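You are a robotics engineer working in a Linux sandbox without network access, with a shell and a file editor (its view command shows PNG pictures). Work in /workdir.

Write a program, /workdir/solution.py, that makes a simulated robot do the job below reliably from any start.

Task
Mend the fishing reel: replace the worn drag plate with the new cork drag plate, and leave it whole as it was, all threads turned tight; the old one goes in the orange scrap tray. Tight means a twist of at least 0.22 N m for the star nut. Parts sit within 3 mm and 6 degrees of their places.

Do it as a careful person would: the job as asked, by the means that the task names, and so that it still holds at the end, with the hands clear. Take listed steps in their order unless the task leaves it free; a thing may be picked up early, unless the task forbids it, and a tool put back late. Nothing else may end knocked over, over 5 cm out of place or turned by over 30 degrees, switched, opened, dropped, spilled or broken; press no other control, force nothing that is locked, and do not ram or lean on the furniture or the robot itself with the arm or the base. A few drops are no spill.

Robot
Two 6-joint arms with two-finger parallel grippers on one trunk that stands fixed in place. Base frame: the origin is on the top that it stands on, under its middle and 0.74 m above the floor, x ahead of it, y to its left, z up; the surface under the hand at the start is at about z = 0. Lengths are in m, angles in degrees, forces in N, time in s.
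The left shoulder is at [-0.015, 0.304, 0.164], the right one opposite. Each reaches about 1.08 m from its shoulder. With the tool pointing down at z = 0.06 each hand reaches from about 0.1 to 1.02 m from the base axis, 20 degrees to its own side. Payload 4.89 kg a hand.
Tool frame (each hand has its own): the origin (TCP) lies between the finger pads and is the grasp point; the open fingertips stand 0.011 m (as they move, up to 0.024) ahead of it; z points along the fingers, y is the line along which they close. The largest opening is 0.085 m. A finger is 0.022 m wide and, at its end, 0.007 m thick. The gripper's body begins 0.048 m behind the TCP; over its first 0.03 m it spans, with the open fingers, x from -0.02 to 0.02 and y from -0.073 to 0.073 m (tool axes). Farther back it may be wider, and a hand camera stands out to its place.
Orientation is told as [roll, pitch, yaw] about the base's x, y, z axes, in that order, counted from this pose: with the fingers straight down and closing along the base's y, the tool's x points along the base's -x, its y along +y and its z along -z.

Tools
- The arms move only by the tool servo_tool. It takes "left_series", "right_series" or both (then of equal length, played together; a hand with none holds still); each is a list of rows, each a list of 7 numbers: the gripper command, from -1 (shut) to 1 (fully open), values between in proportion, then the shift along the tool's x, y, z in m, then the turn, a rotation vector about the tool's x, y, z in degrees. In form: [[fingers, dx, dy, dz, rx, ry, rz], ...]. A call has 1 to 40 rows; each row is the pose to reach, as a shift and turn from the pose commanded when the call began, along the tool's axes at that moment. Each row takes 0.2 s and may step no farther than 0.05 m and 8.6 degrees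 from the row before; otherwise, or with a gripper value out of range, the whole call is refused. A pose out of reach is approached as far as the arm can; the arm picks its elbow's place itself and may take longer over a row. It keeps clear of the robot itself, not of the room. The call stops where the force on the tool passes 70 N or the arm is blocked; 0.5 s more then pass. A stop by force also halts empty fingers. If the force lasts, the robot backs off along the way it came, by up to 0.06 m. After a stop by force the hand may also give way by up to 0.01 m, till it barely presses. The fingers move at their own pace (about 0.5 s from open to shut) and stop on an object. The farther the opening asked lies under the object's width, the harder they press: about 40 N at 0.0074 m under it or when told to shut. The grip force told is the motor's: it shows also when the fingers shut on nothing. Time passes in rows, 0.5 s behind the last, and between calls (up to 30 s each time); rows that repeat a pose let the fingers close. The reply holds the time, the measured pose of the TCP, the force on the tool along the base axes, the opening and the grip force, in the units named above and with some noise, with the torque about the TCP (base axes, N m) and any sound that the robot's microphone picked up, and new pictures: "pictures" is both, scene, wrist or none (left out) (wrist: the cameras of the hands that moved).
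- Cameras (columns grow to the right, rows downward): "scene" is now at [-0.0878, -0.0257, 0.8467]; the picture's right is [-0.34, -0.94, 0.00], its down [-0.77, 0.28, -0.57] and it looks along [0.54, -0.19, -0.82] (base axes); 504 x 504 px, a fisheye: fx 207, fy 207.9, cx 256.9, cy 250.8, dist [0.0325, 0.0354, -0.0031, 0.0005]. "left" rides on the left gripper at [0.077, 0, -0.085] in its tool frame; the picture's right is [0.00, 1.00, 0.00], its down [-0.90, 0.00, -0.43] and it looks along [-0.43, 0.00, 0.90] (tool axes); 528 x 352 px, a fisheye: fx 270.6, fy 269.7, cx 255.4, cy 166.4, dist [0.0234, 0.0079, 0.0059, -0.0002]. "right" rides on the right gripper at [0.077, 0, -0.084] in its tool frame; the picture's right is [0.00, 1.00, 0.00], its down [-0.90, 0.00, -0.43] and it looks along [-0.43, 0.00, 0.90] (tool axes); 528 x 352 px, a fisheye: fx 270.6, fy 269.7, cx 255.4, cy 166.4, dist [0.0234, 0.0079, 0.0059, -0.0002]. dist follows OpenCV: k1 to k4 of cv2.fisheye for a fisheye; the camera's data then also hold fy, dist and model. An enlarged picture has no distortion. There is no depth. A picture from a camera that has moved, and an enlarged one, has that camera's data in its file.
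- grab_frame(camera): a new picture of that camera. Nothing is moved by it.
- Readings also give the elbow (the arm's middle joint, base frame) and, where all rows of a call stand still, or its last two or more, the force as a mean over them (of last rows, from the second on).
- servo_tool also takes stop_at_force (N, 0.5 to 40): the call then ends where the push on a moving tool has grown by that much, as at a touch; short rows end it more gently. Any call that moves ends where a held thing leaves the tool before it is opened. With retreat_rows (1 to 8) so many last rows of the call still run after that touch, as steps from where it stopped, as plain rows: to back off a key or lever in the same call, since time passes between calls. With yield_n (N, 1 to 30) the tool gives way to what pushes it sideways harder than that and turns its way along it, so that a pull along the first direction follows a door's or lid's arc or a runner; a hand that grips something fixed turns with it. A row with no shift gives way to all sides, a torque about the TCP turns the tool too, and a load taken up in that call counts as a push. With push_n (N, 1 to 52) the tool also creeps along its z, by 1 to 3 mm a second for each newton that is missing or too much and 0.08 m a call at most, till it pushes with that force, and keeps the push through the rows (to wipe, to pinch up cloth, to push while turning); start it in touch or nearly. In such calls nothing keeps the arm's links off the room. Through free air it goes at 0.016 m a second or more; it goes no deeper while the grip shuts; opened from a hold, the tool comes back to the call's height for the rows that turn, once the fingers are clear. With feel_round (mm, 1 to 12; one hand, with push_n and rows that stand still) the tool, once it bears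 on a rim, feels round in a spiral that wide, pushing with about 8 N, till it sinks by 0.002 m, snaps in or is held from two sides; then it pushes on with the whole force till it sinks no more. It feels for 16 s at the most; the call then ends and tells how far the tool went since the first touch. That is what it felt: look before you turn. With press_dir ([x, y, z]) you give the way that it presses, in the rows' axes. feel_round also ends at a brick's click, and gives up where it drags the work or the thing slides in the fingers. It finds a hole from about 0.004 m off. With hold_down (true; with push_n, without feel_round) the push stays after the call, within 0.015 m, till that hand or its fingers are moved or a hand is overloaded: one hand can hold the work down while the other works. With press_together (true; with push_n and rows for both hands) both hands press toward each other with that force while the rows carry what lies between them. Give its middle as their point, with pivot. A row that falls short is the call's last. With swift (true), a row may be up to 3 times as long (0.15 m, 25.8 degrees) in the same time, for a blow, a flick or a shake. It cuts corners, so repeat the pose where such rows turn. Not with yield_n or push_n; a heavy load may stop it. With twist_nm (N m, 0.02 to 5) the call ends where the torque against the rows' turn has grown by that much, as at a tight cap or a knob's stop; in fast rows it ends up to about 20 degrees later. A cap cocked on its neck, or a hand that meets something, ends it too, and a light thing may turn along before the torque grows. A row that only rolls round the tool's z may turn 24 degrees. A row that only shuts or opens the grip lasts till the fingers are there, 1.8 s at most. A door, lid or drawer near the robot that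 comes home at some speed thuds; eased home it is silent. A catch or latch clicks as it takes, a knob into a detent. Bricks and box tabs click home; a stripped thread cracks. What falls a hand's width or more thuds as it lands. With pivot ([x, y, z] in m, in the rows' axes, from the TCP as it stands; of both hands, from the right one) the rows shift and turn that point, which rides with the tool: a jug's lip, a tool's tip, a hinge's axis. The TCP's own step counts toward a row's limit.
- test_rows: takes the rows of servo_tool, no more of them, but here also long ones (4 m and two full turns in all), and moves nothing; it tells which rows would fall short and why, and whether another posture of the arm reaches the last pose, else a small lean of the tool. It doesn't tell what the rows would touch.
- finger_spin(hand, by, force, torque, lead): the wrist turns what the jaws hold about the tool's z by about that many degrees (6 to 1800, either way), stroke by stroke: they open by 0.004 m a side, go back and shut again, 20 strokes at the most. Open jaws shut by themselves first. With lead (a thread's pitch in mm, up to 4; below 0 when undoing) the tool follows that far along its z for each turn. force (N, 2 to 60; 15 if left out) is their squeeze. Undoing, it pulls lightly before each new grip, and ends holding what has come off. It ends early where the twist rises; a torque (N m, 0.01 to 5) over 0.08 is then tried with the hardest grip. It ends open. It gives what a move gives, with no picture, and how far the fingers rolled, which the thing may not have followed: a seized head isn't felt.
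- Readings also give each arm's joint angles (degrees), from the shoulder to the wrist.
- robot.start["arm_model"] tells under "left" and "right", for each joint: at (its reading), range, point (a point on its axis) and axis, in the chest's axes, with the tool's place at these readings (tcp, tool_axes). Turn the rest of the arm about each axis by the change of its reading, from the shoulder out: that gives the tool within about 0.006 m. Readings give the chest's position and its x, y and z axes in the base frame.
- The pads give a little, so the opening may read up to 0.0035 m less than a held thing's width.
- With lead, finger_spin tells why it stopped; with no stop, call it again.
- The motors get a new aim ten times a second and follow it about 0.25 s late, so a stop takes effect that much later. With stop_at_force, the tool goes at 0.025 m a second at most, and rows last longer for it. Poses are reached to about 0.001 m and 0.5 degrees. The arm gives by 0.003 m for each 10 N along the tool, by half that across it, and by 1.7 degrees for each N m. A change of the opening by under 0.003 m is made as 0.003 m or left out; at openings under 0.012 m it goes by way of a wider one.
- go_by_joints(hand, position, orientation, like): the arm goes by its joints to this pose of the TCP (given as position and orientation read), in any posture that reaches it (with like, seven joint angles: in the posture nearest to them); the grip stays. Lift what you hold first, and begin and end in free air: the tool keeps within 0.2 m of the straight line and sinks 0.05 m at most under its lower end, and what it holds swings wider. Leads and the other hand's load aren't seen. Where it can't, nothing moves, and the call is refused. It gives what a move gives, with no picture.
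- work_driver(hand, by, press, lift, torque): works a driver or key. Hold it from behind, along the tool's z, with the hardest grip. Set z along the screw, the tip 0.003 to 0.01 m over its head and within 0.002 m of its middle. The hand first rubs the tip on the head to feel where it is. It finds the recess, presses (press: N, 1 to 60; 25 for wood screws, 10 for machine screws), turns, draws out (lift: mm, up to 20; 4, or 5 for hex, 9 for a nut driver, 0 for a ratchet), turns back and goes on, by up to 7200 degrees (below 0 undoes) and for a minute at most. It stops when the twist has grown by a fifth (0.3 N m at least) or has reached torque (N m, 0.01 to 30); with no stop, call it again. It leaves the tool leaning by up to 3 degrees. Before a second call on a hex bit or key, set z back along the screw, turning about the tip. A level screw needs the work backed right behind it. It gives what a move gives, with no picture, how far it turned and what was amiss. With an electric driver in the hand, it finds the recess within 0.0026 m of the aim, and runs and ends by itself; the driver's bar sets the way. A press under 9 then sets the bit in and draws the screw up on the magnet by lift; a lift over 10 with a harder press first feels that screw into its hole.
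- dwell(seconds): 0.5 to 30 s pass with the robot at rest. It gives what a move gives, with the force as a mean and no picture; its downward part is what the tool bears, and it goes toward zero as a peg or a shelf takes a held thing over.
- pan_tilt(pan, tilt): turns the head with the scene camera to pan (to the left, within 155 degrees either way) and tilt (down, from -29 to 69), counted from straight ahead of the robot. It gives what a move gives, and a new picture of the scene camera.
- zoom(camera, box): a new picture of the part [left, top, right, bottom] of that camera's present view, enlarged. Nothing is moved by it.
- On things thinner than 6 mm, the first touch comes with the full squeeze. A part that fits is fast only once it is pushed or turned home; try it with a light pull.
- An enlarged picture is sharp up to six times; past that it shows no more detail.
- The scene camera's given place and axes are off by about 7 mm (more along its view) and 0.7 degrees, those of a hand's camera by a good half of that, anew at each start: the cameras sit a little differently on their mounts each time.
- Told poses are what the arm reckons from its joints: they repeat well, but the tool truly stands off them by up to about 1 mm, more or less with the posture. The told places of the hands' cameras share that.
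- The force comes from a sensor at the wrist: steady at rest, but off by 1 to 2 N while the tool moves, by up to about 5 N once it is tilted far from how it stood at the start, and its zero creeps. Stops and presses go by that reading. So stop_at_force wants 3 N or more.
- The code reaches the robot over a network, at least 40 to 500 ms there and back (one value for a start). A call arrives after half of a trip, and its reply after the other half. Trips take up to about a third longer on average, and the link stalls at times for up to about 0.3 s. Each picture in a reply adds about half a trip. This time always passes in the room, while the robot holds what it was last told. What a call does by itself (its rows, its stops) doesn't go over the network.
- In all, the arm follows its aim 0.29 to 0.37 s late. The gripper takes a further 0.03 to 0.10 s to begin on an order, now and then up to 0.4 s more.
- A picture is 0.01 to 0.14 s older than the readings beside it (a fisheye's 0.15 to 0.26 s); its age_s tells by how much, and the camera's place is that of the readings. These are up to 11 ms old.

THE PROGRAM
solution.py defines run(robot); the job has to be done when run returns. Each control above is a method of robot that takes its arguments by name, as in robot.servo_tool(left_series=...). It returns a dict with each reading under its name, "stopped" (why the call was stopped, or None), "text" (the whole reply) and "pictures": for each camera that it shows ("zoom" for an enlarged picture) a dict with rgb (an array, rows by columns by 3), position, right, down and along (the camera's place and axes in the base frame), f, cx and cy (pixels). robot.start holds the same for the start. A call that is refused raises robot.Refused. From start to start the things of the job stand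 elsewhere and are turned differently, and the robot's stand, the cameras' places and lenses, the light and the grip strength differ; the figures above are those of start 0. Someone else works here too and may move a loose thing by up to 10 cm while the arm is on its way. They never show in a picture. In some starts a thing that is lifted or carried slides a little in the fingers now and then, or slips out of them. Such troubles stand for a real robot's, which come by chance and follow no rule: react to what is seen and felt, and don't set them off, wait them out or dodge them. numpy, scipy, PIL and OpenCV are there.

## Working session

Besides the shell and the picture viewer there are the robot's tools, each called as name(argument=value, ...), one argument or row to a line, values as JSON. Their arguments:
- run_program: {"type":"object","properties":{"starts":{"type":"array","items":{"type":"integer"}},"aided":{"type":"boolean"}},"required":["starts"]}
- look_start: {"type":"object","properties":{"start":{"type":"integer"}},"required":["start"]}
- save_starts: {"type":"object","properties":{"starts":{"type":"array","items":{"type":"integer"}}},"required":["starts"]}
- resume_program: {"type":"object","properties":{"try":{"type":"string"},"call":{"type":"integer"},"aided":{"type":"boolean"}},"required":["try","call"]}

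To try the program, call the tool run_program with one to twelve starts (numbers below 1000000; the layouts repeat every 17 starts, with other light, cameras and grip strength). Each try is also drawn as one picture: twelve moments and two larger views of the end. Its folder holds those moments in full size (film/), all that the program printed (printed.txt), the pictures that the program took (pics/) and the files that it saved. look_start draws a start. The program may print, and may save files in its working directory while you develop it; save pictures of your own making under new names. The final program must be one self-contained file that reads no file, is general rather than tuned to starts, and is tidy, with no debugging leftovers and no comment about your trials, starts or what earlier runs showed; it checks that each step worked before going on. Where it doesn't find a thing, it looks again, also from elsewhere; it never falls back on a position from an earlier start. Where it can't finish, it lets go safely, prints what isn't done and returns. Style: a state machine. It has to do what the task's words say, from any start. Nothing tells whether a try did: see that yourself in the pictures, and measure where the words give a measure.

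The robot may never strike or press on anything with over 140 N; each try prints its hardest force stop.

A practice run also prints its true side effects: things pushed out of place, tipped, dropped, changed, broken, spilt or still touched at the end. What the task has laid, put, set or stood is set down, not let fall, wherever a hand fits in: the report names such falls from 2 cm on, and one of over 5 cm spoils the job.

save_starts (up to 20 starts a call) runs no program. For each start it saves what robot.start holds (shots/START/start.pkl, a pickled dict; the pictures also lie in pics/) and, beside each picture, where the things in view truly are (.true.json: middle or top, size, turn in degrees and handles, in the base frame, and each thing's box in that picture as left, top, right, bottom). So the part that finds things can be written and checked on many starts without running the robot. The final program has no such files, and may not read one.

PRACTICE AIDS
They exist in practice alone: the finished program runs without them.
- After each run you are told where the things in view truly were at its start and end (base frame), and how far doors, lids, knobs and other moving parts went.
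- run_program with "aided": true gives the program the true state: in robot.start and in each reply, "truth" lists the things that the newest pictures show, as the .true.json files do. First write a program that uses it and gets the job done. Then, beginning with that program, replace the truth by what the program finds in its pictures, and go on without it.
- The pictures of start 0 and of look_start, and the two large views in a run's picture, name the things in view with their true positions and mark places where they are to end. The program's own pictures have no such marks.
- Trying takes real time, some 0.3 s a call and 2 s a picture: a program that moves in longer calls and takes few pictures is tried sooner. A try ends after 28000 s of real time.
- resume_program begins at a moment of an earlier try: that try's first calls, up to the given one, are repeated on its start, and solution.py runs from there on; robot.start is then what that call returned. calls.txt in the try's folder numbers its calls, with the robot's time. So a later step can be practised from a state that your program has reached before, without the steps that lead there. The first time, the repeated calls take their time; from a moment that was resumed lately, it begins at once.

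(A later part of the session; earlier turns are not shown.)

```bash
cd /workdir; cat src/g_job.py dev/wrap.py dev/build.sh
```

```text
# ---------------------------------------------------------------- the job

MENDED = [CORK, SPOOL, COLLAR, NUT]
ALL_YAWS = np.arange(0, 360, 15.0)
OVER_SPINDLE = SPINDLE_TOP + MARGIN + 0.003
HOVER = 0.03            # how far above a grip or a set-down the hand stops to look
TOUCH = 4.0             # N
TIGHT = 0.36            # N m


class Job(Cell):
    """The state machine. Each state does one step, checks it and returns the state that follows."""

    def __init__(self, robot):
        super().__init__(robot)
        self.part = NUT             # the part being dealt with
        self.threaded = True        # the nut is on its thread
        self.tight = False          # and has been tightened on the mended reel
        self.askew = False          # the top part of the stack has to be put on afresh
        self.scrapped = False
        self.spool_yaw = 0.0
        self.setbacks = 0

    def run(self):
        state = self.survey
        try:
            while state:
                try:
                    state = state()
                except (Slipped, Bumped):
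                    self.setback('parts keep slipping or the hand keeps being stopped')
                    state = self.recover
        except (Stuck, self.robot.Refused) as trouble:
            self.give_up(trouble)

    def setback(self, why):
        self.setbacks += 1
        if self.setbacks > 30:
            raise Stuck(why)

    def arrive(self, stances, **options):
        stance = self.travel(stances, **options)
        if stance is None:
            raise Stuck(f'no clear way to handle the {self.part.name}')
        return stance

    # getting to know the table

    def survey(self):
        hand, left = self.hand, Hand(self.robot, 'left')
        left.go(left.aim.at(0.45), replace(left.aim, place=np.array([0.37, 0.09, 0.55])))
        self.robot.pan_tilt(pan=-20, tilt=58)
        views = [View(self.robot.zoom(camera='scene', box=[150, 135, 365, 350])['pictures']['zoom'])]
        for outlook in OUTLOOKS:
            hand.go(hand.aim.at(max(hand.aim.place[2], outlook.place[2])), outlook)
            views.append(hand.look())
            if len(views) < 3:
                continue
            self.reel, self.leaflet = find_reel(views), find_leaflet(views)
            self.tray = next(filter(None, map(find_tray, views[::-1])), None)
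            if self.reel and self.leaflet and self.tray:
                self.bare = bare_table(views)
                self.reel.yaw += 180 * (heading(self.reel.yaw + 90) @ (self.leaflet.place - self.reel.place) < 0)
                if cork := self.spot(CORK, views[-1], self.reel.place):
                    self.lying[CORK] = cork
                return self.calibrate
        raise Stuck('the reel, the tray and the leaflet were not all found')

    def calibrate(self):
        """Find the spindle's axis and the camera's true place on the hand by looking at the spool from all round."""
        hand, shots = self.hand, []
        middle = hand.arm_bearing(self.reel.place)
        for turn, z, lean in ((0, 0.21, 0), (-120, 0.145, 0), (0, 0.15, 20), (120, 0.145, 0)):
            if self.travel([Stance(at_height(self.reel.place, z), middle + turn, lean)]):
                hand.rest()
                shots.append((hand.look_at(self.seat(SPOOL) + DOT_HEIGHT * Z, 0.064).lens, hand.stance))
        for _ in range(2):
            self.reel, misfit = fit_mount(hand, shots, self.reel)
        if misfit > 0.0004:
            self.setback('the spool could not be measured')
            return self.survey
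        self.spool_yaw = self.reel.yaw
        return self.decide

    def decide(self):
        if self.askew or WORN in self.stack:
            self.part = self.stack[-1]
            return self.unscrew if self.threaded else self.take_off
        if not self.scrapped:
            self.part = WORN
            return self.fetch
        if self.stack != MENDED:
            self.part = MENDED[len(self.stack)]
            return self.fetch
        self.part = NUT
        return self.finish if self.tight else self.screw

    # taking hold

    def grip_stances(self, pose, leans):
        part = self.part
        yaws = pose.yaw + np.arange(0, 360, part.period) if part.period else ALL_YAWS
        return [grip_stance(part, pose.place, yaw, lean) for lean in leans for yaw in yaws]

    def grip(self, pose, stance):
        """Come down on the part from above the stance and shut the fingers; tell whether they hold it."""
        hand, part = self.hand, self.part
        yaw = stance.yaw + (wrap(pose.yaw - stance.yaw, part.period) if part.period else 0)
        stance = grip_stance(part, pose.place, yaw, stance.lean)
        hand.go(stance.at(hand.aim.place[2]))
        hand.lift(stance.place[2] - hand.aim.place[2], force=2 * TOUCH)
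        if hand.stance.place[2] < stance.place[2] + 0.002 and self.shut(pose):
            return True
        self.release()
        hand.lift(HOVER)
        self.setback(f'the {part.name} could not be gripped')
        return False

    def shut(self, pose):
        self.hand.set_fingers(0)
        now = self.hand.stance
        self.hold = Hold(self.part, (pose.place - now.place) @ now.axes * (1, 0, 1), pose.yaw - now.yaw, self.hand.aim.lean)
        return abs(self.hand.opening - self.part.width + 0.0005) < 0.002

    def release(self):
        self.hold = None
        self.hand.set_fingers(self.part.width + SPARE)

    def grip_on_spindle(self, wound=0):
        part = self.part
        self.release()
        pose, leans = Pose(self.seat(part), self.spool_yaw), [25 if part in (WORN, CORK) else 0]
        options = dict(solids=self.solids(spindle=False), above=HOVER + 0.008 * (part is NUT), wound=wound)
        stance = self.arrive(self.grip_stances(pose, leans), **options)
        seen = self.see_on_spindle(part)
        if seen is None:
            raise Slipped
        pose.yaw += wrap(seen.yaw - pose.yaw, part.period or 360)
        if seen.place[2] > part.seat + 0.003:
            pose.place = at_height(pose.place, seen.place[2])
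        if part.period and abs(wrap(pose.yaw - stance.yaw, part.period)) > 5:
            stance = self.arrive(self.grip_stances(pose, leans), **options)
        return self.grip(pose, stance)

    # the star nut

    def regrip_nut(self, z, sense):
        """Let go of the nut, wind the wrist back by whole arms against the sense of turning, and grip it again."""
        hand, place = self.hand, at_height(self.reel.place, z)
        self.release()
        hand.spin(-sense * 60 * ((sense * hand.winding + WRIST_RANGE + 3) // 60))
        hand.go(grip_stance(NUT, place, hand.aim.yaw))
        if not self.shut(Pose(place, hand.aim.yaw)):
            raise Slipped

    def turn_nut(self, sense, **options):
        """One stroke to the end of the wrist's range; tell how far the nut rose and whether a twist ended it."""
        hand, yaw = self.hand, self.hand.stance.yaw
        stopped = hand.spin(sense * WRIST_RANGE - hand.winding, PITCH, **options)
        return (hand.stance.yaw - yaw) / 360 * PITCH, stopped

    def unscrew(self):
        if not self.grip_on_spindle(wound=WRIST_RANGE):
            return self.decide
        z = self.held_place()[2]
        for _ in range(14):
            z += self.turn_nut(-1, twist_nm=1.5)[0]
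            if z > THREAD_START - 0.002 and not self.hand.lift(0.004, force=TOUCH):
                self.threaded = False
                return self.lift_off
            self.regrip_nut(z, -1)
        raise Stuck('the star nut does not come off')

    def screw(self):
        hand = self.hand
        if not self.hold and not self.grip_on_spindle(wound=-WRIST_RANGE):
            return self.decide
        z, snags = self.held_place()[2] if self.threaded else THREAD_START, 0
        while snags < 4:
            if self.threaded:
                rise, stopped = self.turn_nut(1, step=12, twist_nm=0.15)
            else:
                rise, stopped = self.turn_nut(1, step=12, twist_nm=0.15, push_n=TOUCH)
                self.threaded = hand.lift(0.004, force=TOUCH)
                if not self.threaded:
                    hand.lift(-0.006, force=TOUCH)
            z += rise if self.threaded else 0
            if stopped and z < NUT.seat + 0.0015 and self.tighten():
                self.tight = True
                self.release()
                hand.lift(HOVER)
                return self.finish
            snags += stopped and rise > -0.0002 or not self.threaded or z < NUT.seat - 0.002
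            self.regrip_nut(max(z, NUT.seat), 1)
        self.release()
        hand.lift(HOVER)
        self.setback('the star nut does not run down its thread')
        self.askew = True
        return self.decide

    def tighten(self):
        """Turn on in small steps until the twist is well past what is asked; tell whether it got there."""
        hand, twists = self.hand, [0, 0]
        for step in range(14):
            if hand.winding > WRIST_RANGE + 3:
                self.regrip_nut(NUT.seat, 1)
            hand.spin(4, PITCH)
            twists.append(hand.reading('ft_torque')[2])
            if np.median(twists[-3:]) >= TIGHT:
                return True
            if step >= 5 and max(twists[-3:]) < 0.1:
                break
        return False

    # off the spindle

    def take_off(self):
        return self.lift_off if self.grip_on_spindle() else self.decide

    def lift_off(self):
        for _ in range(4):
            if not self.hand.lift(OVER_SPINDLE - self.held_place()[2], force=3 * TOUCH):
                break
        else:
            raise Stuck(f'the {self.part.name} does not come off the spindle')
        self.check_hold()
        if self.held_place()[2] < OVER_SPINDLE - 0.003:
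            self.hand.lift(OVER_SPINDLE - self.held_place()[2], force=3 * TOUCH)
        self.stack.pop()
        self.askew = False
        return self.scrap if self.part is WORN else self.park

    def set_down(self, spot):
        """Lower the part to the spot and let go if it has come to rest there; tell whether it has."""
        hand, hold = self.hand, self.hold
        if not self.travel([hold.stance(spot, yaw) for yaw in ALL_YAWS], above=HOVER):
            return False
        touched = hand.lift(-HOVER - 0.006, force=TOUCH)
        early = self.held_place()[2] > spot[2] + 0.004
        if not touched or early and self.check_hold() and self.held_place()[2] > spot[2] + 0.005:
            hand.lift(HOVER + 0.01)
            return False
        self.lying[self.part] = Pose(at_height(self.held_place(), spot[2]), hand.stance.yaw + hold.yaw)
        self.release()
        hand.lift(HOVER)
        return True

    def park(self):
        tried = []
        for spot in self.free_spots(self.part):
            if all(span(spot, other) > 0.06 for other in tried):
                if self.set_down(spot):
                    return self.decide
                tried.append(spot)
        raise Stuck(f'no room for the {self.part.name}')

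    def scrap(self):
        if not self.set_down(self.tray.place + TRAY_FLOOR * Z):
            self.setback('the worn plate does not go into the tray')
            self.find_tray_again()
            return self.scrap
        pose = self.see(WORN, self.lying[WORN].place, [0.012 * X, 0.012 * Y])
        self.find_tray_again()
        self.scrapped = pose is not None and self.in_tray(pose.place, WORN.radius)
        if not self.scrapped:
            self.setback('the worn plate does not end up in the tray')
        return self.decide

    # onto the spindle

    def fetch(self):
        hand, part = self.hand, self.part
        if part not in self.lying:
            return self.recover
        known = self.lying[part]
        self.release()
        stance = self.arrive(self.grip_stances(known, (0, 15, 25, 35)), solids=self.solids(without=part), above=HOVER)
        pose = self.see(part, known.place, [0.012 * X, 0.012 * Y])
        if pose is None:
            self.setback(f'the {part.name} is never where it was seen')
            return self.recover
        pose.yaw = known.yaw + wrap(pose.yaw - known.yaw, part.period or 360)
        self.lying[part] = pose
        if span(pose.place, known.place) > 0.008 or not self.grip(pose, stance):
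            return self.fetch
        del self.lying[part]
        hand.lift(0.02)
        level = self.check_hold()
        if part is WORN and WORN not in self.stack:
            return self.scrap
        if WORN in self.stack or not level or stance.lean and part is not CORK:
            self.setback(f'the {part.name} does not sit straight in the fingers')
            return self.park
        return self.put_on

    def put_on(self):
        hand, hold, part = self.hand, self.hold, self.part
        over = at_height(self.reel.place, OVER_SPINDLE)
        yaws = self.spool_yaw - hold.yaw + np.array([0]) if part is SPOOL else ALL_YAWS
        self.arrive([hold.stance(over, yaw) for yaw in yaws], wound=-WRIST_RANGE if part is NUT else 0)
        if not self.slide_down():
            hand.lift(OVER_SPINDLE - self.held_place()[2], force=3 * TOUCH)
            self.setback(f'the {part.name} does not go on the spindle')
            return self.park
        self.stack.append(part)
        if part is NUT:
            return self.screw
        self.release()
        hand.lift(HOVER)
        return self.check_seat

    def slide_down(self):
        """Lower the held part over the spindle to where it comes to rest; tell whether it got there."""
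        hand, part = self.hand, self.part
        rest = THREAD_START if part is NUT else part.seat
        for attempt in range(4):
            way = self.held_place()[2] - rest + 0.003
            if abs(self.hold.lean) < 20:
                way = min(way, hand.aim.place[2] + 0.048 - SPINDLE_TOP - 0.001)
            if not hand.lift(-way, force=TOUCH * (1 + attempt / 2)):
                return True
            if self.held_place()[2] > rest + 0.0015:
                self.check_hold()
            if self.held_place()[2] < rest + (0.0015 if part is NUT else 0.003):
                return True
            if self.held_place()[2] > THREAD_START:
                hand.feel_for_hole()
        return False

    def check_seat(self):
        part = self.part
        pose = self.see_on_spindle(part)
        if pose is None:
            raise Slipped
        turned = part is SPOOL and abs(wrap(pose.yaw - self.spool_yaw, 180)) > 4
        self.askew = turned or pose.place[2] > part.seat + 0.0035
        if self.askew:
            self.setback(f'the {part.name} does not sit right')
        return self.decide

    # trouble, and the end

    def recover(self):
        """Find the part again after it has slipped or been moved."""
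        hand, part = self.hand, self.part
        near = self.held_place() if self.hold else self.lying.get(part, self.reel).place
        self.lying.pop(part, None)
        if part in self.stack:
            self.stack.remove(part)
        self.askew = False
        self.release()
        hand.lift(HOVER)
        if span(near, self.reel.place) < 0.08:
            self.stack.append(part)
            if self.face(self.seat(part), 0.17, lean=0) and self.see_on_spindle(part):
                return self.decide if WORN in self.stack or part is NUT else self.check_seat
            self.stack.pop()
        pose = self.search(part, near)
        if pose is None:
            raise Stuck(f'the {part.name} was not found')
        self.lying[part] = pose
        return self.decide

    def finish(self):
        hand = self.hand
        pose = self.see_on_spindle(NUT)
        hand.go(hand.aim.at(0.3))
        if pose is None or pose.place[2] > NUT.seat + 0.003:
            raise Stuck('the star nut is not down on the collar')
        print('Done: the cork plate is in, the star nut is tight and the worn plate lies in the tray.')
        return None

    def give_up(self, trouble):
        print('Not done:', trouble)


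def run(robot):
    Job(robot).run()


# ======== dev logging (not part of the final program)
import sys as _sys, pickle as _pickle, traceback as _tb
_log = open('log.txt', 'w'); _n = [0]; _seen = [0]
def LOG(*a): print(*a, file=_log, flush=True)
def _mm(v): return '[' + ' '.join('%.1f' % (1000 * x) for x in v) + ']'
def _chain():
    f, names = _sys._getframe(2), []
    while f and f.f_code.co_name != 'run':
        if not f.f_code.co_name.startswith(('_', '<')) and f.f_code.co_name != 'play': names.append(f.f_code.co_name)
        f = f.f_back
    return '/'.join(names[::-1])
class _Proxy:
    def __init__(s, r): s.r = r; s.start = r.start; s.Refused = r.Refused; s.t = 0; s.tests = 0; s.truth = {}
    def __getattr__(s, name):
        def _call(**kw):
            r = getattr(s.r, name)(**kw); _n[0] += 1
            for t in r.get('truth', []): s.truth[t['name']] = t
            if name == 'test_rows':
                if 'every row' not in r['text']: LOG(_n[0], '  test', r['text'][:150].replace('\n', ' '))
            elif 'right_position' in r:
                s.t = r['t']
                extra = [l for l in r['text'].split('\n') if l and not l.startswith(('left_', 'right_', 'chest', 'head', 't:', 'stopped', 'right joints', 'left joints'))]
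                LOG(_n[0], '%.1f' % r['t'], _chain(), len(kw.get('right_series', [])), {k: v for k, v in kw.items() if 'series' not in k and k != 'pictures'} or '', _mm(r['right_position']), r['right_orientation'], 'F', r['right_ft_force'], 'T', r['right_ft_torque'], 'w%.1f' % (1000 * r['right_grip_width']), 'f%.0f' % r['right_finger_force'], 'j%.0f' % r['right_joint angles'][6], r['stopped'] or '', ' '.join(extra))
            return r
        return _call
_see_part = see_part
def see_part(view, part, guess, freedoms, *a, **k):
    pose = _see_part(view, part, guess, freedoms, *a, **k); _seen[0] += 1
    place, edge = fit_rings(view, part.rings, guess, freedoms)
    LOG('   see%d' % _seen[0], _chain(), part.name, 'OK' if pose else 'NO', _mm(place), 'off', _mm(place - guess), 'edge %s col %.2f' % (np.round(edge, 2), colour_share(view, part, place)), 'yaw %.1f' % pose.yaw if pose else '')
    _pickle.dump(({k: v for k, v in view.lens.items() if k != 'rgb'}, cv2.imencode('.png', view.lens['rgb'])[1], view.place, view.axes, part.name, guess, freedoms, place, pose is not None, _chain()), open('see%03d.pkl' % _seen[0], 'wb'))
    return pose
_fit_mount = fit_mount
def fit_mount(hand, shots, reel):
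    out = _fit_mount(hand, shots, reel); LOG('   mount', _mm(hand.mount_error[:3]), np.round(np.degrees(hand.mount_error[3:]), 2), _mm(out[0].place), '%.2f misfit %.3f' % (out[0].yaw, 1000 * out[1])); return out
_trail = []
def _state(name):
    f = getattr(Job, name)
    def _g(self, *a):
        LOG('==', name, self.part.name, 'call', _n[0]); _trail.append(name + ':' + self.part.name[:4] if name in ('recover', 'give_up') else '')
        try: return f(self, *a)
        except Exception as e:
            LOG('!!', name, repr(e)); _trail.append('%s@%s:%s' % (type(e).__name__, name, self.part.name[:4])); raise
    setattr(Job, name, _g)
for _s in 'survey calibrate unscrew screw take_off lift_off park scrap fetch put_on check_seat recover finish give_up'.split(): _state(_s)
def run(robot):
    p = _Proxy(robot); job = Job(p)
    try: (experiment if 'experiment' in globals() else Job.run)(job)
    except Exception: LOG(_tb.format_exc()); print(_tb.format_exc()[-900:])
    print('t=%.0f calls=%d setbacks=%d' % (p.t, _n[0], job.setbacks), ' '.join(filter(None, _trail)))
#!/bin/bash
# build.sh [final | extra files]
cd /workdir
if [ "$1" = final ]; then cat src/*.py > solution.py; else cat src/*.py dev/wrap.py "$@" > solution.py; fi
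python -c "import ast;ast.parse(open('solution.py').read())" && python -m pyflakes solution.py 2>/dev/null; true
```

```bash
cd /workdir; ls runs | tail -30; ls runs/019_start0; grep -n -A25 "== take_off worn" runs/019_start0/log.txt | cut -c1-260 | head -50
```

```text
015_start0
015_start13
015_start15
015_start17
015_start34
015_start5
015_start6
015_start9
016_start0
016_start1
016_start10
016_start11
016_start13
016_start15
016_start16
016_start2
016_start3
016_start4
016_start6
016_start8
017_start1
018_start1
019_start0
019_start10
019_start13
019_start15
019_start16
019_start2
019_start4
019_start8
calls.txt
film
film.png
log.txt
pics
printed.txt
see001.pkl
see002.pkl
see003.pkl
see004.pkl
see005.pkl
see006.pkl
see007.pkl
see008.pkl
solution.py
143:== take_off worn plate call 145
144-146 219.8 take_off/grip_on_spindle/release/set_fingers 1  [-169.4 -109.5 86.6] [-0.1, 0.0, -0.3] F [0.1, 0.0, 0.3] T [0.0, 0.0, -0.02] w70.5 f0 j106  
145-147   test right hand would fall short: row 6, 7, 8, 9, 10, 11, 12, 13, 14 (row 6: the arm would meet the robot's body; short by 0.039 m and 5.0 degrees; another
146-148   test right hand would fall short: row 5, 6, 7, 8, 9, 10, 11, 12, 13, 14, 15, 16, 17, 18, 19 (row 5: the arm would meet the robot's body; short by 0.012 m a
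147-149   test right hand would fall short: row 6, 7, 8, 9, 10, 11, 12, 13, 14, 15 (row 6: the arm would meet the robot's body; short by 0.018 m and 3.0 degrees; ano
148-150   test right hand would fall short: row 5, 6, 7, 8, 9, 10, 11, 12, 13, 14, 15, 16, 17, 18, 19 (row 5: the arm would meet the robot's body; short by 0.014 m a
149-151   test right hand would fall short: row 5, 6, 7, 8, 9, 10, 11, 12, 13, 14 (row 5: the arm would meet the robot's body; short by 0.004 m and 0.0 degrees; anot
150-152   test right hand would fall short: row 5, 6, 7, 8, 9, 10, 11, 12, 13, 14, 15, 16, 17, 18, 19 (row 5: the arm would meet the robot's body; short by 0.01 m an
151-153   test right hand would fall short: row 7, 8, 9, 10, 11, 12, 13, 14, 15, 16, 17 (row 7: the arm would meet the robot's body; short by 0.02 m and 4.0 degrees;
152-154   test right hand would fall short: row 5, 6, 7, 8, 9, 10, 11, 12, 13, 14, 15, 16, 17, 18, 19 (row 5: the arm would meet the robot's body; short by 0.015 m a
153-155   test right hand would fall short: row 5, 6, 7, 8, 9, 10, 11, 12, 13, 14 (row 5: the arm would meet the robot's body; short by 0.007 m and 1.0 degrees; anot
154-156   test right hand would fall short: row 5, 6, 7, 8, 9, 10, 11, 12, 13, 14, 15, 16, 17, 18, 19 (row 5: the arm would meet the robot's body; short by 0.007 m a
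155-157   test right hand would fall short: row 5, 6, 7, 8, 9, 10, 11, 12, 13, 14 (row 5: the arm would meet the robot's body; short by 0.012 m and 1.0 degrees; anot
156-158   test right hand would fall short: row 5, 6, 7, 8, 9, 10, 11, 12, 13, 14, 15, 16, 17, 18, 19 (row 5: the arm would meet the robot's body; short by 0.005 m a
157-159   test right hand would fall short: row 7, 8, 9, 10, 11, 12, 13, 14, 15, 16, 17, 18, 19 (row 7: the arm would meet the robot's body; short by 0.003 m and 1.0
158-160   test right hand would fall short: row 6, 7, 8, 9, 10, 11, 12, 13, 14, 15, 16, 17, 18, 19, 20 (row 6: the arm would meet the robot's body; short by 0.035 m 
159-161   test right hand would fall short: row 8, 9, 10, 11, 12, 13, 14, 15, 16, 17, 18, 19, 20, 21, 22, 23, 24, 25, 26, 27, 28 (row 8: the arm would meet the robot
160-162   test right hand would fall short: row 6, 7, 8, 9, 10, 11, 12, 13, 14, 15, 16, 17, 18, 19, 20, 21, 22, 23, 24, 25, 26, 27, 28 (row 6: the arm would meet the
161-163   test right hand would fall short: row 8, 9, 10, 11, 12, 13, 14, 15, 16, 17, 18, 19, 20, 21, 22, 23, 24, 25, 26, 27 (row 8: the arm would meet the robot's b
162-164   test right hand would fall short: row 7, 8, 9, 10, 11, 12, 13, 14, 15, 16, 17, 18, 19, 20, 21, 22, 23, 24, 25, 26, 27 (row 7: the arm would meet the robot'
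163-165   test right hand would fall short: row 8, 9, 10, 11, 12, 13, 14, 15, 16, 17, 18, 19, 20, 21, 22, 23, 24, 25, 26, 27 (row 8: the arm would meet the robot's b
164-166   test right hand would fall short: row 7, 8, 9, 10, 11, 12, 13, 14, 15, 16, 17, 18, 19, 20, 21, 22, 23, 24, 25, 26, 27 (row 7: the arm would meet the robot'
165-167   test right hand would fall short: row 5, 6, 7, 8, 9, 10, 11, 12, 13, 14 (row 5: the arm would meet the robot's body; short by 0.015 m and 1.0 degrees; anot
166-168   test right hand would fall short: row 6, 7, 8, 9, 10, 11, 12, 13, 14, 15, 16, 17, 18, 19 (row 6: the arm would meet the robot's body; short by 0.039 m and 
167-169   test right hand would fall short: row 8, 9, 10, 11, 12, 13, 14, 15, 16, 17, 18, 19, 20, 21 (row 8: the arm would meet the robot's body; short by 0.023 m an
168-170   test right hand would fall short: row 6, 7, 8, 9, 10, 11, 12, 13, 14, 15, 16, 17, 18, 19, 20, 21, 22 (row 6: the arm would meet the robot's body; short by 
```

```bash
cd /workdir; cut -c1-240 runs/019_start8/log.txt | grep -n -A40 "== park star" | head -90
```

```text
71:== park star nut call 76
72-77   test right hand would fall short: row 24 (row 24: joint 6 at its end (1 is at the shoulder); short by 0.005 m and 193.0 degrees; another posture of the arm
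73-78   test right hand would fall short: row 25 (row 25: joint 6 at its end (1 is at the shoulder); short by 0.01 m and 191.0 degrees; another posture of the arm 
74-79   test right hand would fall short: row 24 (row 24: joint 6 at its end (1 is at the shoulder); short by 0.005 m and 194.0 degrees; another posture of the arm
75-80   test right hand would fall short: row 25 (row 25: joint 6 at its end (1 is at the shoulder); short by 0.01 m and 194.0 degrees; another posture of the arm 
76-81   test right hand would fall short: row 25, 26, 27, 28, 29, 30, 31 (row 25: joint 6 at its end (1 is at the shoulder); short by 0.004 m and 185.0 degrees; an
77-82   test right hand would fall short: row 25 (row 25: joint 6 at its end (1 is at the shoulder); short by 0.009 m and 189.0 degrees; another posture of the arm
78-84 146.0 park/set_down/travel/go 26  [239.2 -130.9 153.1] [0.0, -0.2, 142.4] F [-0.8, 0.1, -0.1] T [-0.01, -0.11, -0.03] w0.0 f25 j-108 stopped in row 10 (right hand): the held thing left the tool; the commanded pose is now the measured one
79-!! park Slipped()
80-== recover star nut call 84
81-85 147.4 recover/release/set_fingers 1  [239.1 -130.9 153.0] [0.0, -0.2, 142.4] F [-0.4, 0.1, 0.0] T [-0.01, -0.06, -0.03] w62.8 f0 j-108  
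82-86 148.6 recover/lift/go 2  [239.2 -130.9 183.0] [0.0, -0.2, 142.4] F [-0.5, -0.3, -0.5] T [0.03, -0.06, -0.02] w62.8 f0 j-108  
83-88 153.1 recover/face/travel/go 18  [206.8 -93.8 182.4] [0.0, 0.1, 24.1] F [0.6, -0.6, 0.2] T [0.09, 0.06, -0.03] w62.8 f0 j20  
84-   see4 recover/see_on_spindle/see star nut NO [179.7 -102.8 101.0] off [-0.6 -0.2 -7.8] edge [ 0.33 -0.03] col 0.00 
85-91 155.6 recover/search/face/travel/go 6  [294.0 -106.1 187.6] [0.0, 19.9, 28.3] F [-2.1, -1.2, -0.5] T [0.14, -0.27, 0.0] w62.8 f0 j4  
86-   see5 recover/search/spot/see star nut NO [252.9 162.7 0.0] off [0.9 4.7 0.0] edge [0.36 0.11] col 1.00 
87-   see6 recover/search/spot/see star nut NO [127.2 173.4 0.0] off [-0.8 3.4 0.0] edge [0.17 0.14] col 1.00 
88-   see7 recover/search/spot/see star nut NO [168.1 238.0 0.0] off [8.1 -12.0 0.0] edge [0.17 0.15] col 1.00 
89-   see8 recover/search/spot/see star nut OK [385.2 -45.1 0.0] off [1.2 4.9 0.0] edge [0.22 0.39] col 0.79 yaw 18.4
90-== take_off collar call 96
91-97 158.3 take_off/grip_on_spindle/release/set_fingers 1  [293.9 -106.1 187.6] [0.0, 19.9, 28.3] F [-1.7, -1.6, -0.5] T [0.2, -0.22, -0.03] w40.8 f0 j4  
92-99 161.1 take_off/grip_on_spindle/arrive/travel/go 9  [180.0 -102.8 146.6] [-0.1, 0.2, 45.2] F [-0.3, -0.2, 0.0] T [0.02, -0.05, 0.0] w40.4 f0 j1  
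93-   see9 take_off/grip_on_spindle/see_on_spindle/see collar OK [180.2 -102.9 91.4] off [-0.1 -0.2 -11.3] edge [0.53 0.53] col 0.81 yaw 0.0
94-101 162.7 take_off/grip_on_spindle/grip/go 2  [180.1 -102.8 146.6] [-0.1, 0.1, 45.2] F [-0.1, -0.2, 0.2] T [0.02, -0.03, 0.0] w40.4 f0 j1  
95-102 165.3 take_off/grip_on_spindle/grip/lift 9 {'stop_at_force': 8.0} [180.3 -102.6 116.7] [-0.1, 0.1, 45.2] F [-0.3, -0.6, -0.1] T [0.08, -0.06, -0.03] w40.4 f0 j1  
96-103 166.7 take_off/grip_on_spindle/grip/shut/set_fingers 1  [180.3 -102.6 116.7] [-0.1, 0.1, 45.2] F [-0.1, -0.4, 0.3] T [0.05, -0.03, -0.02] w22.0 f30 j1  
97-== lift_off collar call 103
98-104 169.7 lift_off/lift 11 {'stop_at_force': 12.0} [180.0 -102.6 154.8] [-0.1, 0.2, 45.2] F [0.1, -0.2, -0.6] T [0.04, 0.0, -0.03] w22.0 f30 j1  
99-   see10 lift_off/check_hold collar OK [180.0 -102.6 129.1] off [0.1 0.1 0.0] edge [0.64 0.53] col 1.00 yaw 0.0
100-== park collar call 105
101-107 172.8 park/set_down/travel/go 9  [289.8 -190.2 55.9] [0.1, 0.1, 15.0] F [-0.1, -0.5, 0.0] T [0.06, -0.04, -0.01] w22.0 f30 j6  
102-108 175.5 park/set_down/lift 11 {'stop_at_force': 4.0} [289.9 -190.1 25.2] [0.1, 0.1, 15.1] F [0.2, 0.2, 0.9] T [-0.01, -0.02, 0.0] w22.0 f30 j6 stopped in row 11 (right hand): the force on the tool changed by as much as was asked; the comm
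103-109 176.7 park/set_down/release/set_fingers 1  [289.9 -190.1 25.1] [0.1, 0.1, 15.1] F [-0.1, 0.0, 0.1] T [-0.01, -0.02, 0.0] w40.0 f0 j6  
104-110 177.9 park/set_down/lift/go 2  [289.5 -190.2 55.4] [0.1, 0.1, 15.1] F [-0.2, -0.2, -0.6] T [0.02, -0.04, -0.02] w40.0 f0 j6  
105-== take_off spool call 110
106-111 179.1 take_off/grip_on_spindle/release/set_fingers 1  [289.5 -190.2 55.3] [0.1, 0.1, 15.1] F [0.1, 0.1, -0.8] T [-0.02, -0.01, -0.02] w50.0 f0 j6  
107-113 184.3 take_off/grip_on_spindle/arrive/travel/go 21  [180.3 -102.7 134.7] [0.1, -0.4, 135.1] F [0.6, 0.3, -0.1] T [-0.05, 0.09, 0.0] w50.0 f0 j-89  
108-   see11 take_off/grip_on_spindle/see_on_spindle/see spool OK [180.7 -102.6 49.1] off [0.4 0.1 -32.7] edge [0.47 0.37 0.53] col 0.85 yaw 135.1
109-115 185.9 take_off/grip_on_spindle/grip/go 2  [180.3 -102.8 134.7] [0.1, -0.4, 135.1] F [0.3, -0.4, 0.1] T [0.05, 0.05, 0.0] w50.0 f0 j-89  
110-116 188.5 take_off/grip_on_spindle/grip/lift 9 {'stop_at_force': 8.0} [180.5 -102.9 104.1] [0.2, -0.4, 135.1] F [0.0, -0.1, 0.1] T [0.01, -0.01, 0.0] w50.0 f0 j-90  
111-117 190.3 take_off/grip_on_spindle/grip/shut/set_fingers 1  [180.4 -103.0 104.2] [0.1, -0.4, 135.1] F [-0.5, -0.4, 0.1] T [0.02, -0.07, -0.01] w32.0 f30 j-89  
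```

```bash
cd /workdir; cut -c1-240 runs/019_start8/log.txt | sed -n '108,400p' | grep -v "  test right" | cut -c1-220 | head -120; grep -c "test right" runs/019_start8/log.txt
```

```text
   see11 take_off/grip_on_spindle/see_on_spindle/see spool OK [180.7 -102.6 49.1] off [0.4 0.1 -32.7] edge [0.47 0.37 0.53] col 0.85 yaw 135.1
115 185.9 take_off/grip_on_spindle/grip/go 2  [180.3 -102.8 134.7] [0.1, -0.4, 135.1] F [0.3, -0.4, 0.1] T [0.05, 0.05, 0.0] w50.0 f0 j-89  
116 188.5 take_off/grip_on_spindle/grip/lift 9 {'stop_at_force': 8.0} [180.5 -102.9 104.1] [0.2, -0.4, 135.1] F [0.0, -0.1, 0.1] T [0.01, -0.01, 0.0] w50.0 f0 j-90  
117 190.3 take_off/grip_on_spindle/grip/shut/set_fingers 1  [180.4 -103.0 104.2] [0.1, -0.4, 135.1] F [-0.5, -0.4, 0.1] T [0.02, -0.07, -0.01] w32.0 f30 j-89  
== lift_off spool call 117
118 195.6 lift_off/lift 22 {'stop_at_force': 12.0} [180.9 -103.1 184.5] [0.2, -0.4, 135.1] F [-0.1, 0.0, -2.2] T [-0.01, -0.01, -0.01] w32.0 f30 j-90  
   see12 lift_off/check_hold spool OK [180.9 -103.1 129.3] off [0.3 -0.1 0.0] edge [0.78 0.52 0.42] col 0.67 yaw 134.9
== park spool call 119
121 201.2 park/set_down/travel/go 22  [433.0 -250.3 89.8] [0.9, -0.1, -0.3] F [4.2, -1.4, 11.9] T [0.56, 0.05, -0.19] w32.0 f29 j5  
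122 202.4 park/set_down/lift 11 {'stop_at_force': 4.0} [434.0 -250.4 88.7] [1.1, -0.1, -0.4] F [0.4, -0.2, -0.6] T [0.03, 0.02, -0.03] w32.0 f29 j5 stopped in row 3 (right hand): the force on the tool changed by as much 
   see13 park/set_down/check_hold spool NO [433.1 -250.2 33.5] off [-0.6 -0.7 0.0] edge [ 0.34  0.1  -0.03] col 0.75 
   see14 park/set_down/check_hold spool NO [422.0 -248.5 43.4] off [-11.7 0.9 9.9] edge [0.11 0.05 0.11] col 0.48 
124 204.5 park/set_down/release/set_fingers 1  [434.1 -250.3 89.1] [1.1, -0.1, -0.4] F [-0.2, -0.1, -0.1] T [0.0, -0.03, -0.02] w50.0 f0 j5  
125 205.7 park/set_down/lift/go 2  [434.3 -250.2 119.0] [1.1, -0.1, -0.4] F [0.0, -0.2, -0.6] T [0.04, -0.01, -0.02] w50.0 f0 j5  
== take_off worn plate call 125
126 206.9 take_off/grip_on_spindle/release/set_fingers 1  [434.3 -250.2 118.9] [1.1, -0.1, -0.4] F [0.2, 0.0, -0.5] T [0.02, 0.01, -0.02] w70.0 f0 j5  
128 210.2 take_off/grip_on_spindle/arrive/travel/go 12  [185.1 -98.7 94.9] [-0.1, 24.9, 45.1] F [-1.9, -1.8, -0.4] T [0.22, -0.21, 0.01] w70.0 f0 j1  
   see15 take_off/grip_on_spindle/see_on_spindle/see worn plate OK [180.1 -102.9 38.9] off [-0.2 -0.2 -38.3] edge [0.4] col 0.98 yaw 0.0
130 211.7 take_off/grip_on_spindle/grip/go 2  [185.2 -98.7 95.0] [-0.1, 24.9, 45.1] F [-1.8, -1.4, -0.5] T [0.16, -0.21, 0.02] w70.0 f0 j1  
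131 214.3 take_off/grip_on_spindle/grip/lift 9 {'stop_at_force': 8.0} [185.1 -98.6 65.0] [-0.1, 24.9, 45.1] F [-1.5, -1.3, -0.5] T [0.16, -0.16, 0.02] w70.0 f0 j1  
132 216.4 take_off/grip_on_spindle/grip/shut/set_fingers 1  [185.0 -98.4 65.1] [0.0, 24.9, 45.1] F [-1.7, -1.7, -0.4] T [0.19, -0.2, 0.02] w50.8 f29 j1  
== lift_off worn plate call 132
133 222.0 lift_off/lift 24 {'stop_at_force': 12.0} [185.0 -98.8 154.9] [0.0, 24.9, 45.1] F [-1.7, -1.4, -2.1] T [0.13, -0.17, 0.01] w50.8 f30 j1  
   see16 lift_off/check_hold worn plate OK [180.0 -103.6 129.8] off [-0.5 -0.3 0.0] edge [0.34] col 1.00 yaw 0.0
== scrap worn plate call 134
136 225.7 scrap/set_down/travel/go 13  [272.9 -337.8 59.1] [0.1, 25.0, -15.0] F [0.0, -1.0, -1.1] T [0.15, 0.01, -0.08] w50.8 f30 j0  
137 228.5 scrap/set_down/lift 11 {'stop_at_force': 4.0} [272.9 -337.8 29.5] [0.1, 25.0, -14.9] F [0.4, -1.1, 0.1] T [0.18, 0.06, -0.07] w50.8 f30 j0 stopped in row 11 (right hand): the force on the tool changed by as muc
138 229.7 scrap/set_down/release/set_fingers 1  [272.8 -337.7 29.4] [0.1, 25.0, -15.0] F [-0.1, -0.4, -0.6] T [0.08, 0.02, -0.04] w70.0 f0 j0  
139 230.9 scrap/set_down/lift/go 2  [273.1 -337.8 59.7] [0.1, 25.0, -14.9] F [0.1, -0.9, -0.9] T [0.15, 0.06, -0.09] w70.0 f0 j0  
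   see17 scrap/see worn plate OK [266.3 -335.8 4.0] off [0.1 0.0 0.0] edge [0.42] col 1.00 yaw 0.0
142 233.7 scrap/find_tray_again/face/travel/go 8  [326.0 -347.9 207.4] [0.1, 20.2, -7.7] F [-0.9, -0.7, -0.8] T [0.11, -0.09, -0.05] w70.0 f0 j-4  
== fetch cork plate call 143
144 234.9 fetch/release/set_fingers 1  [326.0 -347.8 207.4] [0.1, 20.2, -7.7] F [-0.8, -0.8, -0.5] T [0.14, -0.09, -0.05] w70.0 f0 j-4  
146 239.5 fetch/arrive/travel/go 18  [100.7 -55.1 55.1] [0.1, 15.1, -14.9] F [0.1, -0.7, 0.0] T [0.1, 0.01, -0.04] w70.0 f0 j66  
   see18 fetch/see cork plate OK [91.3 -48.1 0.0] off [-6.3 7.1 0.0] edge [0.75 0.67] col 1.00 yaw 0.0
== fetch cork plate call 147
148 240.8 fetch/release/set_fingers 1  [100.8 -55.1 55.1] [0.1, 15.1, -14.9] F [0.1, -0.9, -0.3] T [0.13, 0.02, -0.05] w70.0 f0 j66  
150 246.2 fetch/arrive/travel/go 22  [92.0 -47.9 52.6] [-0.1, -0.1, 105.2] F [-0.1, 0.1, 0.2] T [-0.01, -0.03, -0.02] w70.0 f0 j-41  
   see19 fetch/see cork plate OK [91.5 -48.5 0.0] off [0.2 -0.4 0.0] edge [0.72 0.58] col 1.00 yaw 0.0
152 247.7 fetch/grip/go 2  [92.0 -47.9 52.6] [-0.1, -0.1, 105.1] F [-0.2, 0.0, 0.7] T [0.01, -0.04, -0.03] w70.0 f0 j-41  
153 250.3 fetch/grip/lift 9 {'stop_at_force': 8.0} [92.7 -47.8 22.9] [-0.1, -0.1, 105.1] F [-0.2, -0.2, 0.6] T [0.03, -0.05, -0.03] w70.0 f0 j-41  
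154 252.2 fetch/grip/shut/set_fingers 1  [92.7 -47.7 23.1] [-0.1, -0.1, 105.1] F [0.4, -0.6, 3.0] T [0.0, 0.09, -0.02] w52.0 f30 j-41  
155 253.4 fetch/lift/go 2  [92.6 -47.8 42.8] [-0.2, -0.1, 105.1] F [-0.1, 0.3, -1.1] T [-0.05, -0.03, -0.03] w52.0 f30 j-41  
   see20 fetch/check_hold cork plate OK [92.8 -48.2 19.7] off [-0.0 0.1 0.0] edge [0.63 0.32] col 0.83 yaw 0.0
== put_on cork plate call 156
158 257.1 put_on/arrive/travel/go 13  [181.9 -102.0 152.9] [0.2, 0.0, 45.1] F [-0.2, 0.8, -0.7] T [-0.12, -0.04, -0.04] w52.0 f30 j1  
159 259.1 put_on/slide_down/lift 23 {'stop_at_force': 4.0} [181.6 -102.2 137.2] [0.2, 0.0, 45.1] F [-0.4, 0.0, -1.0] T [-0.01, -0.06, -0.03] w52.0 f29 j1 stopped in row 6 (right hand): the force on the tool changed by as
   see21 put_on/slide_down/check_hold cork plate OK [181.3 -102.3 114.1] off [0.1 0.1 0.0] edge [0.67 0.25] col 1.00 yaw 0.0
161 268.2 put_on/slide_down/feel_for_hole 2 {'push_n': 8, 'feel_round': 4, 'press_dir': [0.0, 0.0, 1.0]} [180.5 -102.0 66.0] [0.1, -0.2, 45.1] F [0.5, 0.1, 1.1] T [0.0, 0.05, -0.01] w52.0 f30 j1 stopped in row 2 (right h
162 269.4 put_on/slide_down/lift 2 {'stop_at_force': 6.0} [180.3 -102.0 67.6] [0.1, -0.2, 45.1] F [0.1, 0.3, -0.3] T [-0.06, -0.02, -0.02] w52.0 f30 j1  
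163 270.6 put_on/release/set_fingers 1  [180.3 -102.0 67.6] [0.1, -0.2, 45.1] F [0.3, 0.2, 0.2] T [-0.04, 0.01, -0.02] w70.0 f0 j1  
164 271.8 put_on/lift/go 2  [180.3 -102.3 97.3] [0.1, -0.3, 45.1] F [-0.3, -0.3, -0.7] T [0.01, -0.06, -0.02] w70.0 f0 j1  
== check_seat cork plate call 164
   see22 check_seat/see_on_spindle/see cork plate OK [179.9 -102.6 40.1] off [-0.5 0.0 -37.1] edge [0.29 0.59] col 1.00 yaw 0.0
== fetch spool call 165
166 273.6 fetch/release/set_fingers 1  [180.3 -102.3 97.1] [0.1, -0.2, 45.1] F [0.3, -0.1, -0.5] T [-0.02, 0.01, -0.03] w50.0 f0 j1  
168 277.3 fetch/arrive/travel/go 14  [433.5 -250.3 84.3] [0.2, -0.1, -0.7] F [-0.2, 0.1, 0.0] T [-0.02, -0.05, -0.02] w50.0 f0 j6  
   see23 fetch/see spool NO [422.7 -255.7 0.0] off [-11.0 -6.2 0.0] edge [0.23 0.13 0.09] col 0.90 
== recover spool call 169
170 278.6 recover/release/set_fingers 1  [433.4 -250.1 84.4] [0.2, -0.1, -0.7] F [0.2, 0.0, 0.4] T [0.0, -0.01, -0.02] w50.0 f0 j6  
171 279.8 recover/lift/go 2  [433.4 -249.9 114.5] [0.2, -0.1, -0.7] F [0.1, -0.3, -0.4] T [0.03, 0.01, -0.02] w50.0 f0 j6  
173 282.4 recover/search/face/travel/go 8  [492.0 -259.4 187.8] [0.1, 19.7, -5.4] F [-0.6, -0.9, -0.8] T [0.11, -0.05, -0.07] w50.0 f0 j7  
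   see24 recover/search/spot/see spool OK [413.2 -228.9 0.0] off [1.2 1.1 0.0] edge [0.84 0.6  0.76] col 1.00 yaw 28.7
== fetch spool call 175
176 284.2 fetch/release/set_fingers 1  [491.9 -259.4 187.8] [0.1, 19.7, -5.4] F [-0.8, -0.7, -0.7] T [0.09, -0.08, -0.06] w50.0 f0 j7  
178 287.5 fetch/arrive/travel/go 12  [412.9 -229.4 84.4] [0.2, 0.1, 28.7] F [-0.5, -0.2, 0.6] T [0.02, -0.09, -0.02] w50.0 f0 j-20  
   see25 fetch/see spool OK [412.3 -228.9 0.0] off [-0.8 0.0 0.0] edge [0.78 0.53 0.59] col 0.96 yaw 28.7
180 289.0 fetch/grip/go 2  [412.0 -229.0 84.4] [0.2, 0.0, 28.7] F [0.1, 0.0, -0.1] T [0.0, -0.01, -0.01] w50.0 f0 j-20  
181 291.6 fetch/grip/lift 9 {'stop_at_force': 8.0} [412.3 -229.1 54.3] [0.2, 0.1, 28.7] F [-0.1, 0.1, 0.5] T [0.0, -0.04, -0.01] w50.0 f0 j-20  
182 293.7 fetch/grip/shut/set_fingers 1  [412.3 -229.1 54.3] [0.2, 0.1, 28.7] F [0.3, 0.1, 0.0] T [0.01, -0.04, -0.03] w32.0 f30 j-20  
183 294.9 fetch/lift/go 2  [411.9 -229.0 74.1] [0.2, 0.1, 28.7] F [0.1, 0.1, -2.1] T [-0.01, -0.01, -0.03] w32.0 f30 j-20  
   see26 fetch/check_hold spool OK [412.0 -228.8 19.8] off [0.1 -0.0 0.0] edge [0.79 0.52 0.54] col 0.79 yaw 28.9
== put_on spool call 184
186 299.1 put_on/arrive/travel/go 15  [179.8 -102.5 183.5] [0.0, -0.2, -45.3] F [0.6, -0.2, -1.8] T [0.05, 0.07, -0.03] w32.0 f30 j92  
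187 304.2 put_on/slide_down/lift 22 {'stop_at_force': 4.0} [180.2 -102.5 103.4] [0.0, -0.2, -45.2] F [-0.1, 0.1, -1.4] T [-0.03, -0.01, -0.02] w32.0 f30 j91 stopped in row 22 (right hand): the force on the tool changed b
188 305.4 put_on/release/set_fingers 1  [180.2 -102.5 103.5] [0.0, -0.2, -45.2] F [-0.2, 0.2, -0.1] T [-0.04, -0.04, -0.03] w50.4 f0 j91  
189 306.6 put_on/lift/go 2  [180.3 -102.5 133.2] [0.0, -0.2, -45.2] F [-0.3, 0.2, -0.4] T [-0.04, -0.03, -0.05] w50.4 f0 j91  
== check_seat spool call 189
   see27 check_seat/see_on_spindle/see spool OK [180.6 -102.9 48.5] off [0.3 -0.3 -33.3] edge [0.43 0.37 0.48] col 0.94 yaw 134.9
== fetch collar call 190
191 308.3 fetch/release/set_fingers 1  [180.3 -102.5 133.1] [0.0, -0.2, -45.2] F [0.0, 0.0, -0.8] T [0.0, 0.01, -0.04] w40.4 f0 j91  
193 311.7 fetch/arrive/travel/go 12  [289.8 -190.9 56.2] [-0.2, 0.1, 15.0] F [-0.3, 0.1, 0.3] T [-0.03, -0.07, -0.02] w40.4 f0 j6  
   see28 fetch/see collar OK [290.2 -189.9 0.0] off [0.2 0.1 0.0] edge [0.76 0.61] col 1.00 yaw 0.0
195 313.2 fetch/grip/go 2  [289.7 -189.9 56.1] [-0.2, 0.1, 14.9] F [-0.1, 0.0, 0.1] T [-0.02, -0.04, -0.03] w40.4 f0 j6  
196 315.8 fetch/grip/lift 9 {'stop_at_force': 8.0} [290.2 -190.9 26.5] [-0.2, 0.1, 14.9] F [0.0, 0.3, 0.1] T [-0.05, -0.02, -0.01] w40.4 f0 j6  
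197 317.0 fetch/grip/shut/set_fingers 1  [290.2 -190.9 26.5] [-0.2, 0.1, 14.9] F [0.1, 0.0, 0.1] T [-0.01, -0.01, -0.01] w22.0 f30 j6  
198 318.2 fetch/lift/go 2  [289.9 -190.3 46.1] [-0.2, 0.1, 14.9] F [0.1, 0.3, -0.7] T [-0.04, 0.01, -0.02] w22.0 f30 j6  
   see29 fetch/check_hold collar OK [289.8 -190.4 19.6] off [-0.3 -0.1 0.0] edge [0.69 0.56] col 1.00 yaw 0.0
== put_on collar call 199
201 321.1 put_on/arrive/travel/go 9  [180.0 -102.4 155.9] [-0.1, 0.3, 44.9] F [0.2, -0.1, -0.3] T [0.01, -0.01, -0.01] w22.0 f30 j1  
202 324.3 put_on/slide_down/lift 12 {'stop_at_force': 4.0} [180.4 -101.8 117.4] [-0.2, 0.2, 44.9] F [0.0, 0.1, 0.9] T [-0.03, 0.0, -0.01] w22.0 f30 j1 stopped in row 12 (right hand): the force on the tool changed by as m
203 325.5 put_on/release/set_fingers 1  [180.4 -101.8 117.4] [-0.1, 0.2, 44.9] F [0.0, -0.2, 0.2] T [0.02, -0.01, -0.01] w40.0 f0 j1  
204 326.7 put_on/lift/go 2  [180.4 -101.7 147.9] [-0.1, 0.2, 44.9] F [0.2, -0.2, -0.6] T [0.02, 0.02, -0.02] w40.0 f0 j1  
== check_seat collar call 204
   see30 check_seat/see_on_spindle/see collar OK [179.7 -102.4 92.6] off [-0.6 0.3 -10.1] edge [0.4  0.56] col 0.83 yaw 0.0
== fetch star nut call 205
206 328.3 fetch/release/set_fingers 1  [180.4 -101.7 147.7] [-0.1, 0.2, 44.9] F [0.0, -0.1, -0.8] T [0.01, -0.01, -0.02] w62.0 f0 j1  
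!! fetch Stuck('no clear way to handle the star nut')
== give_up star nut call 206
10
```

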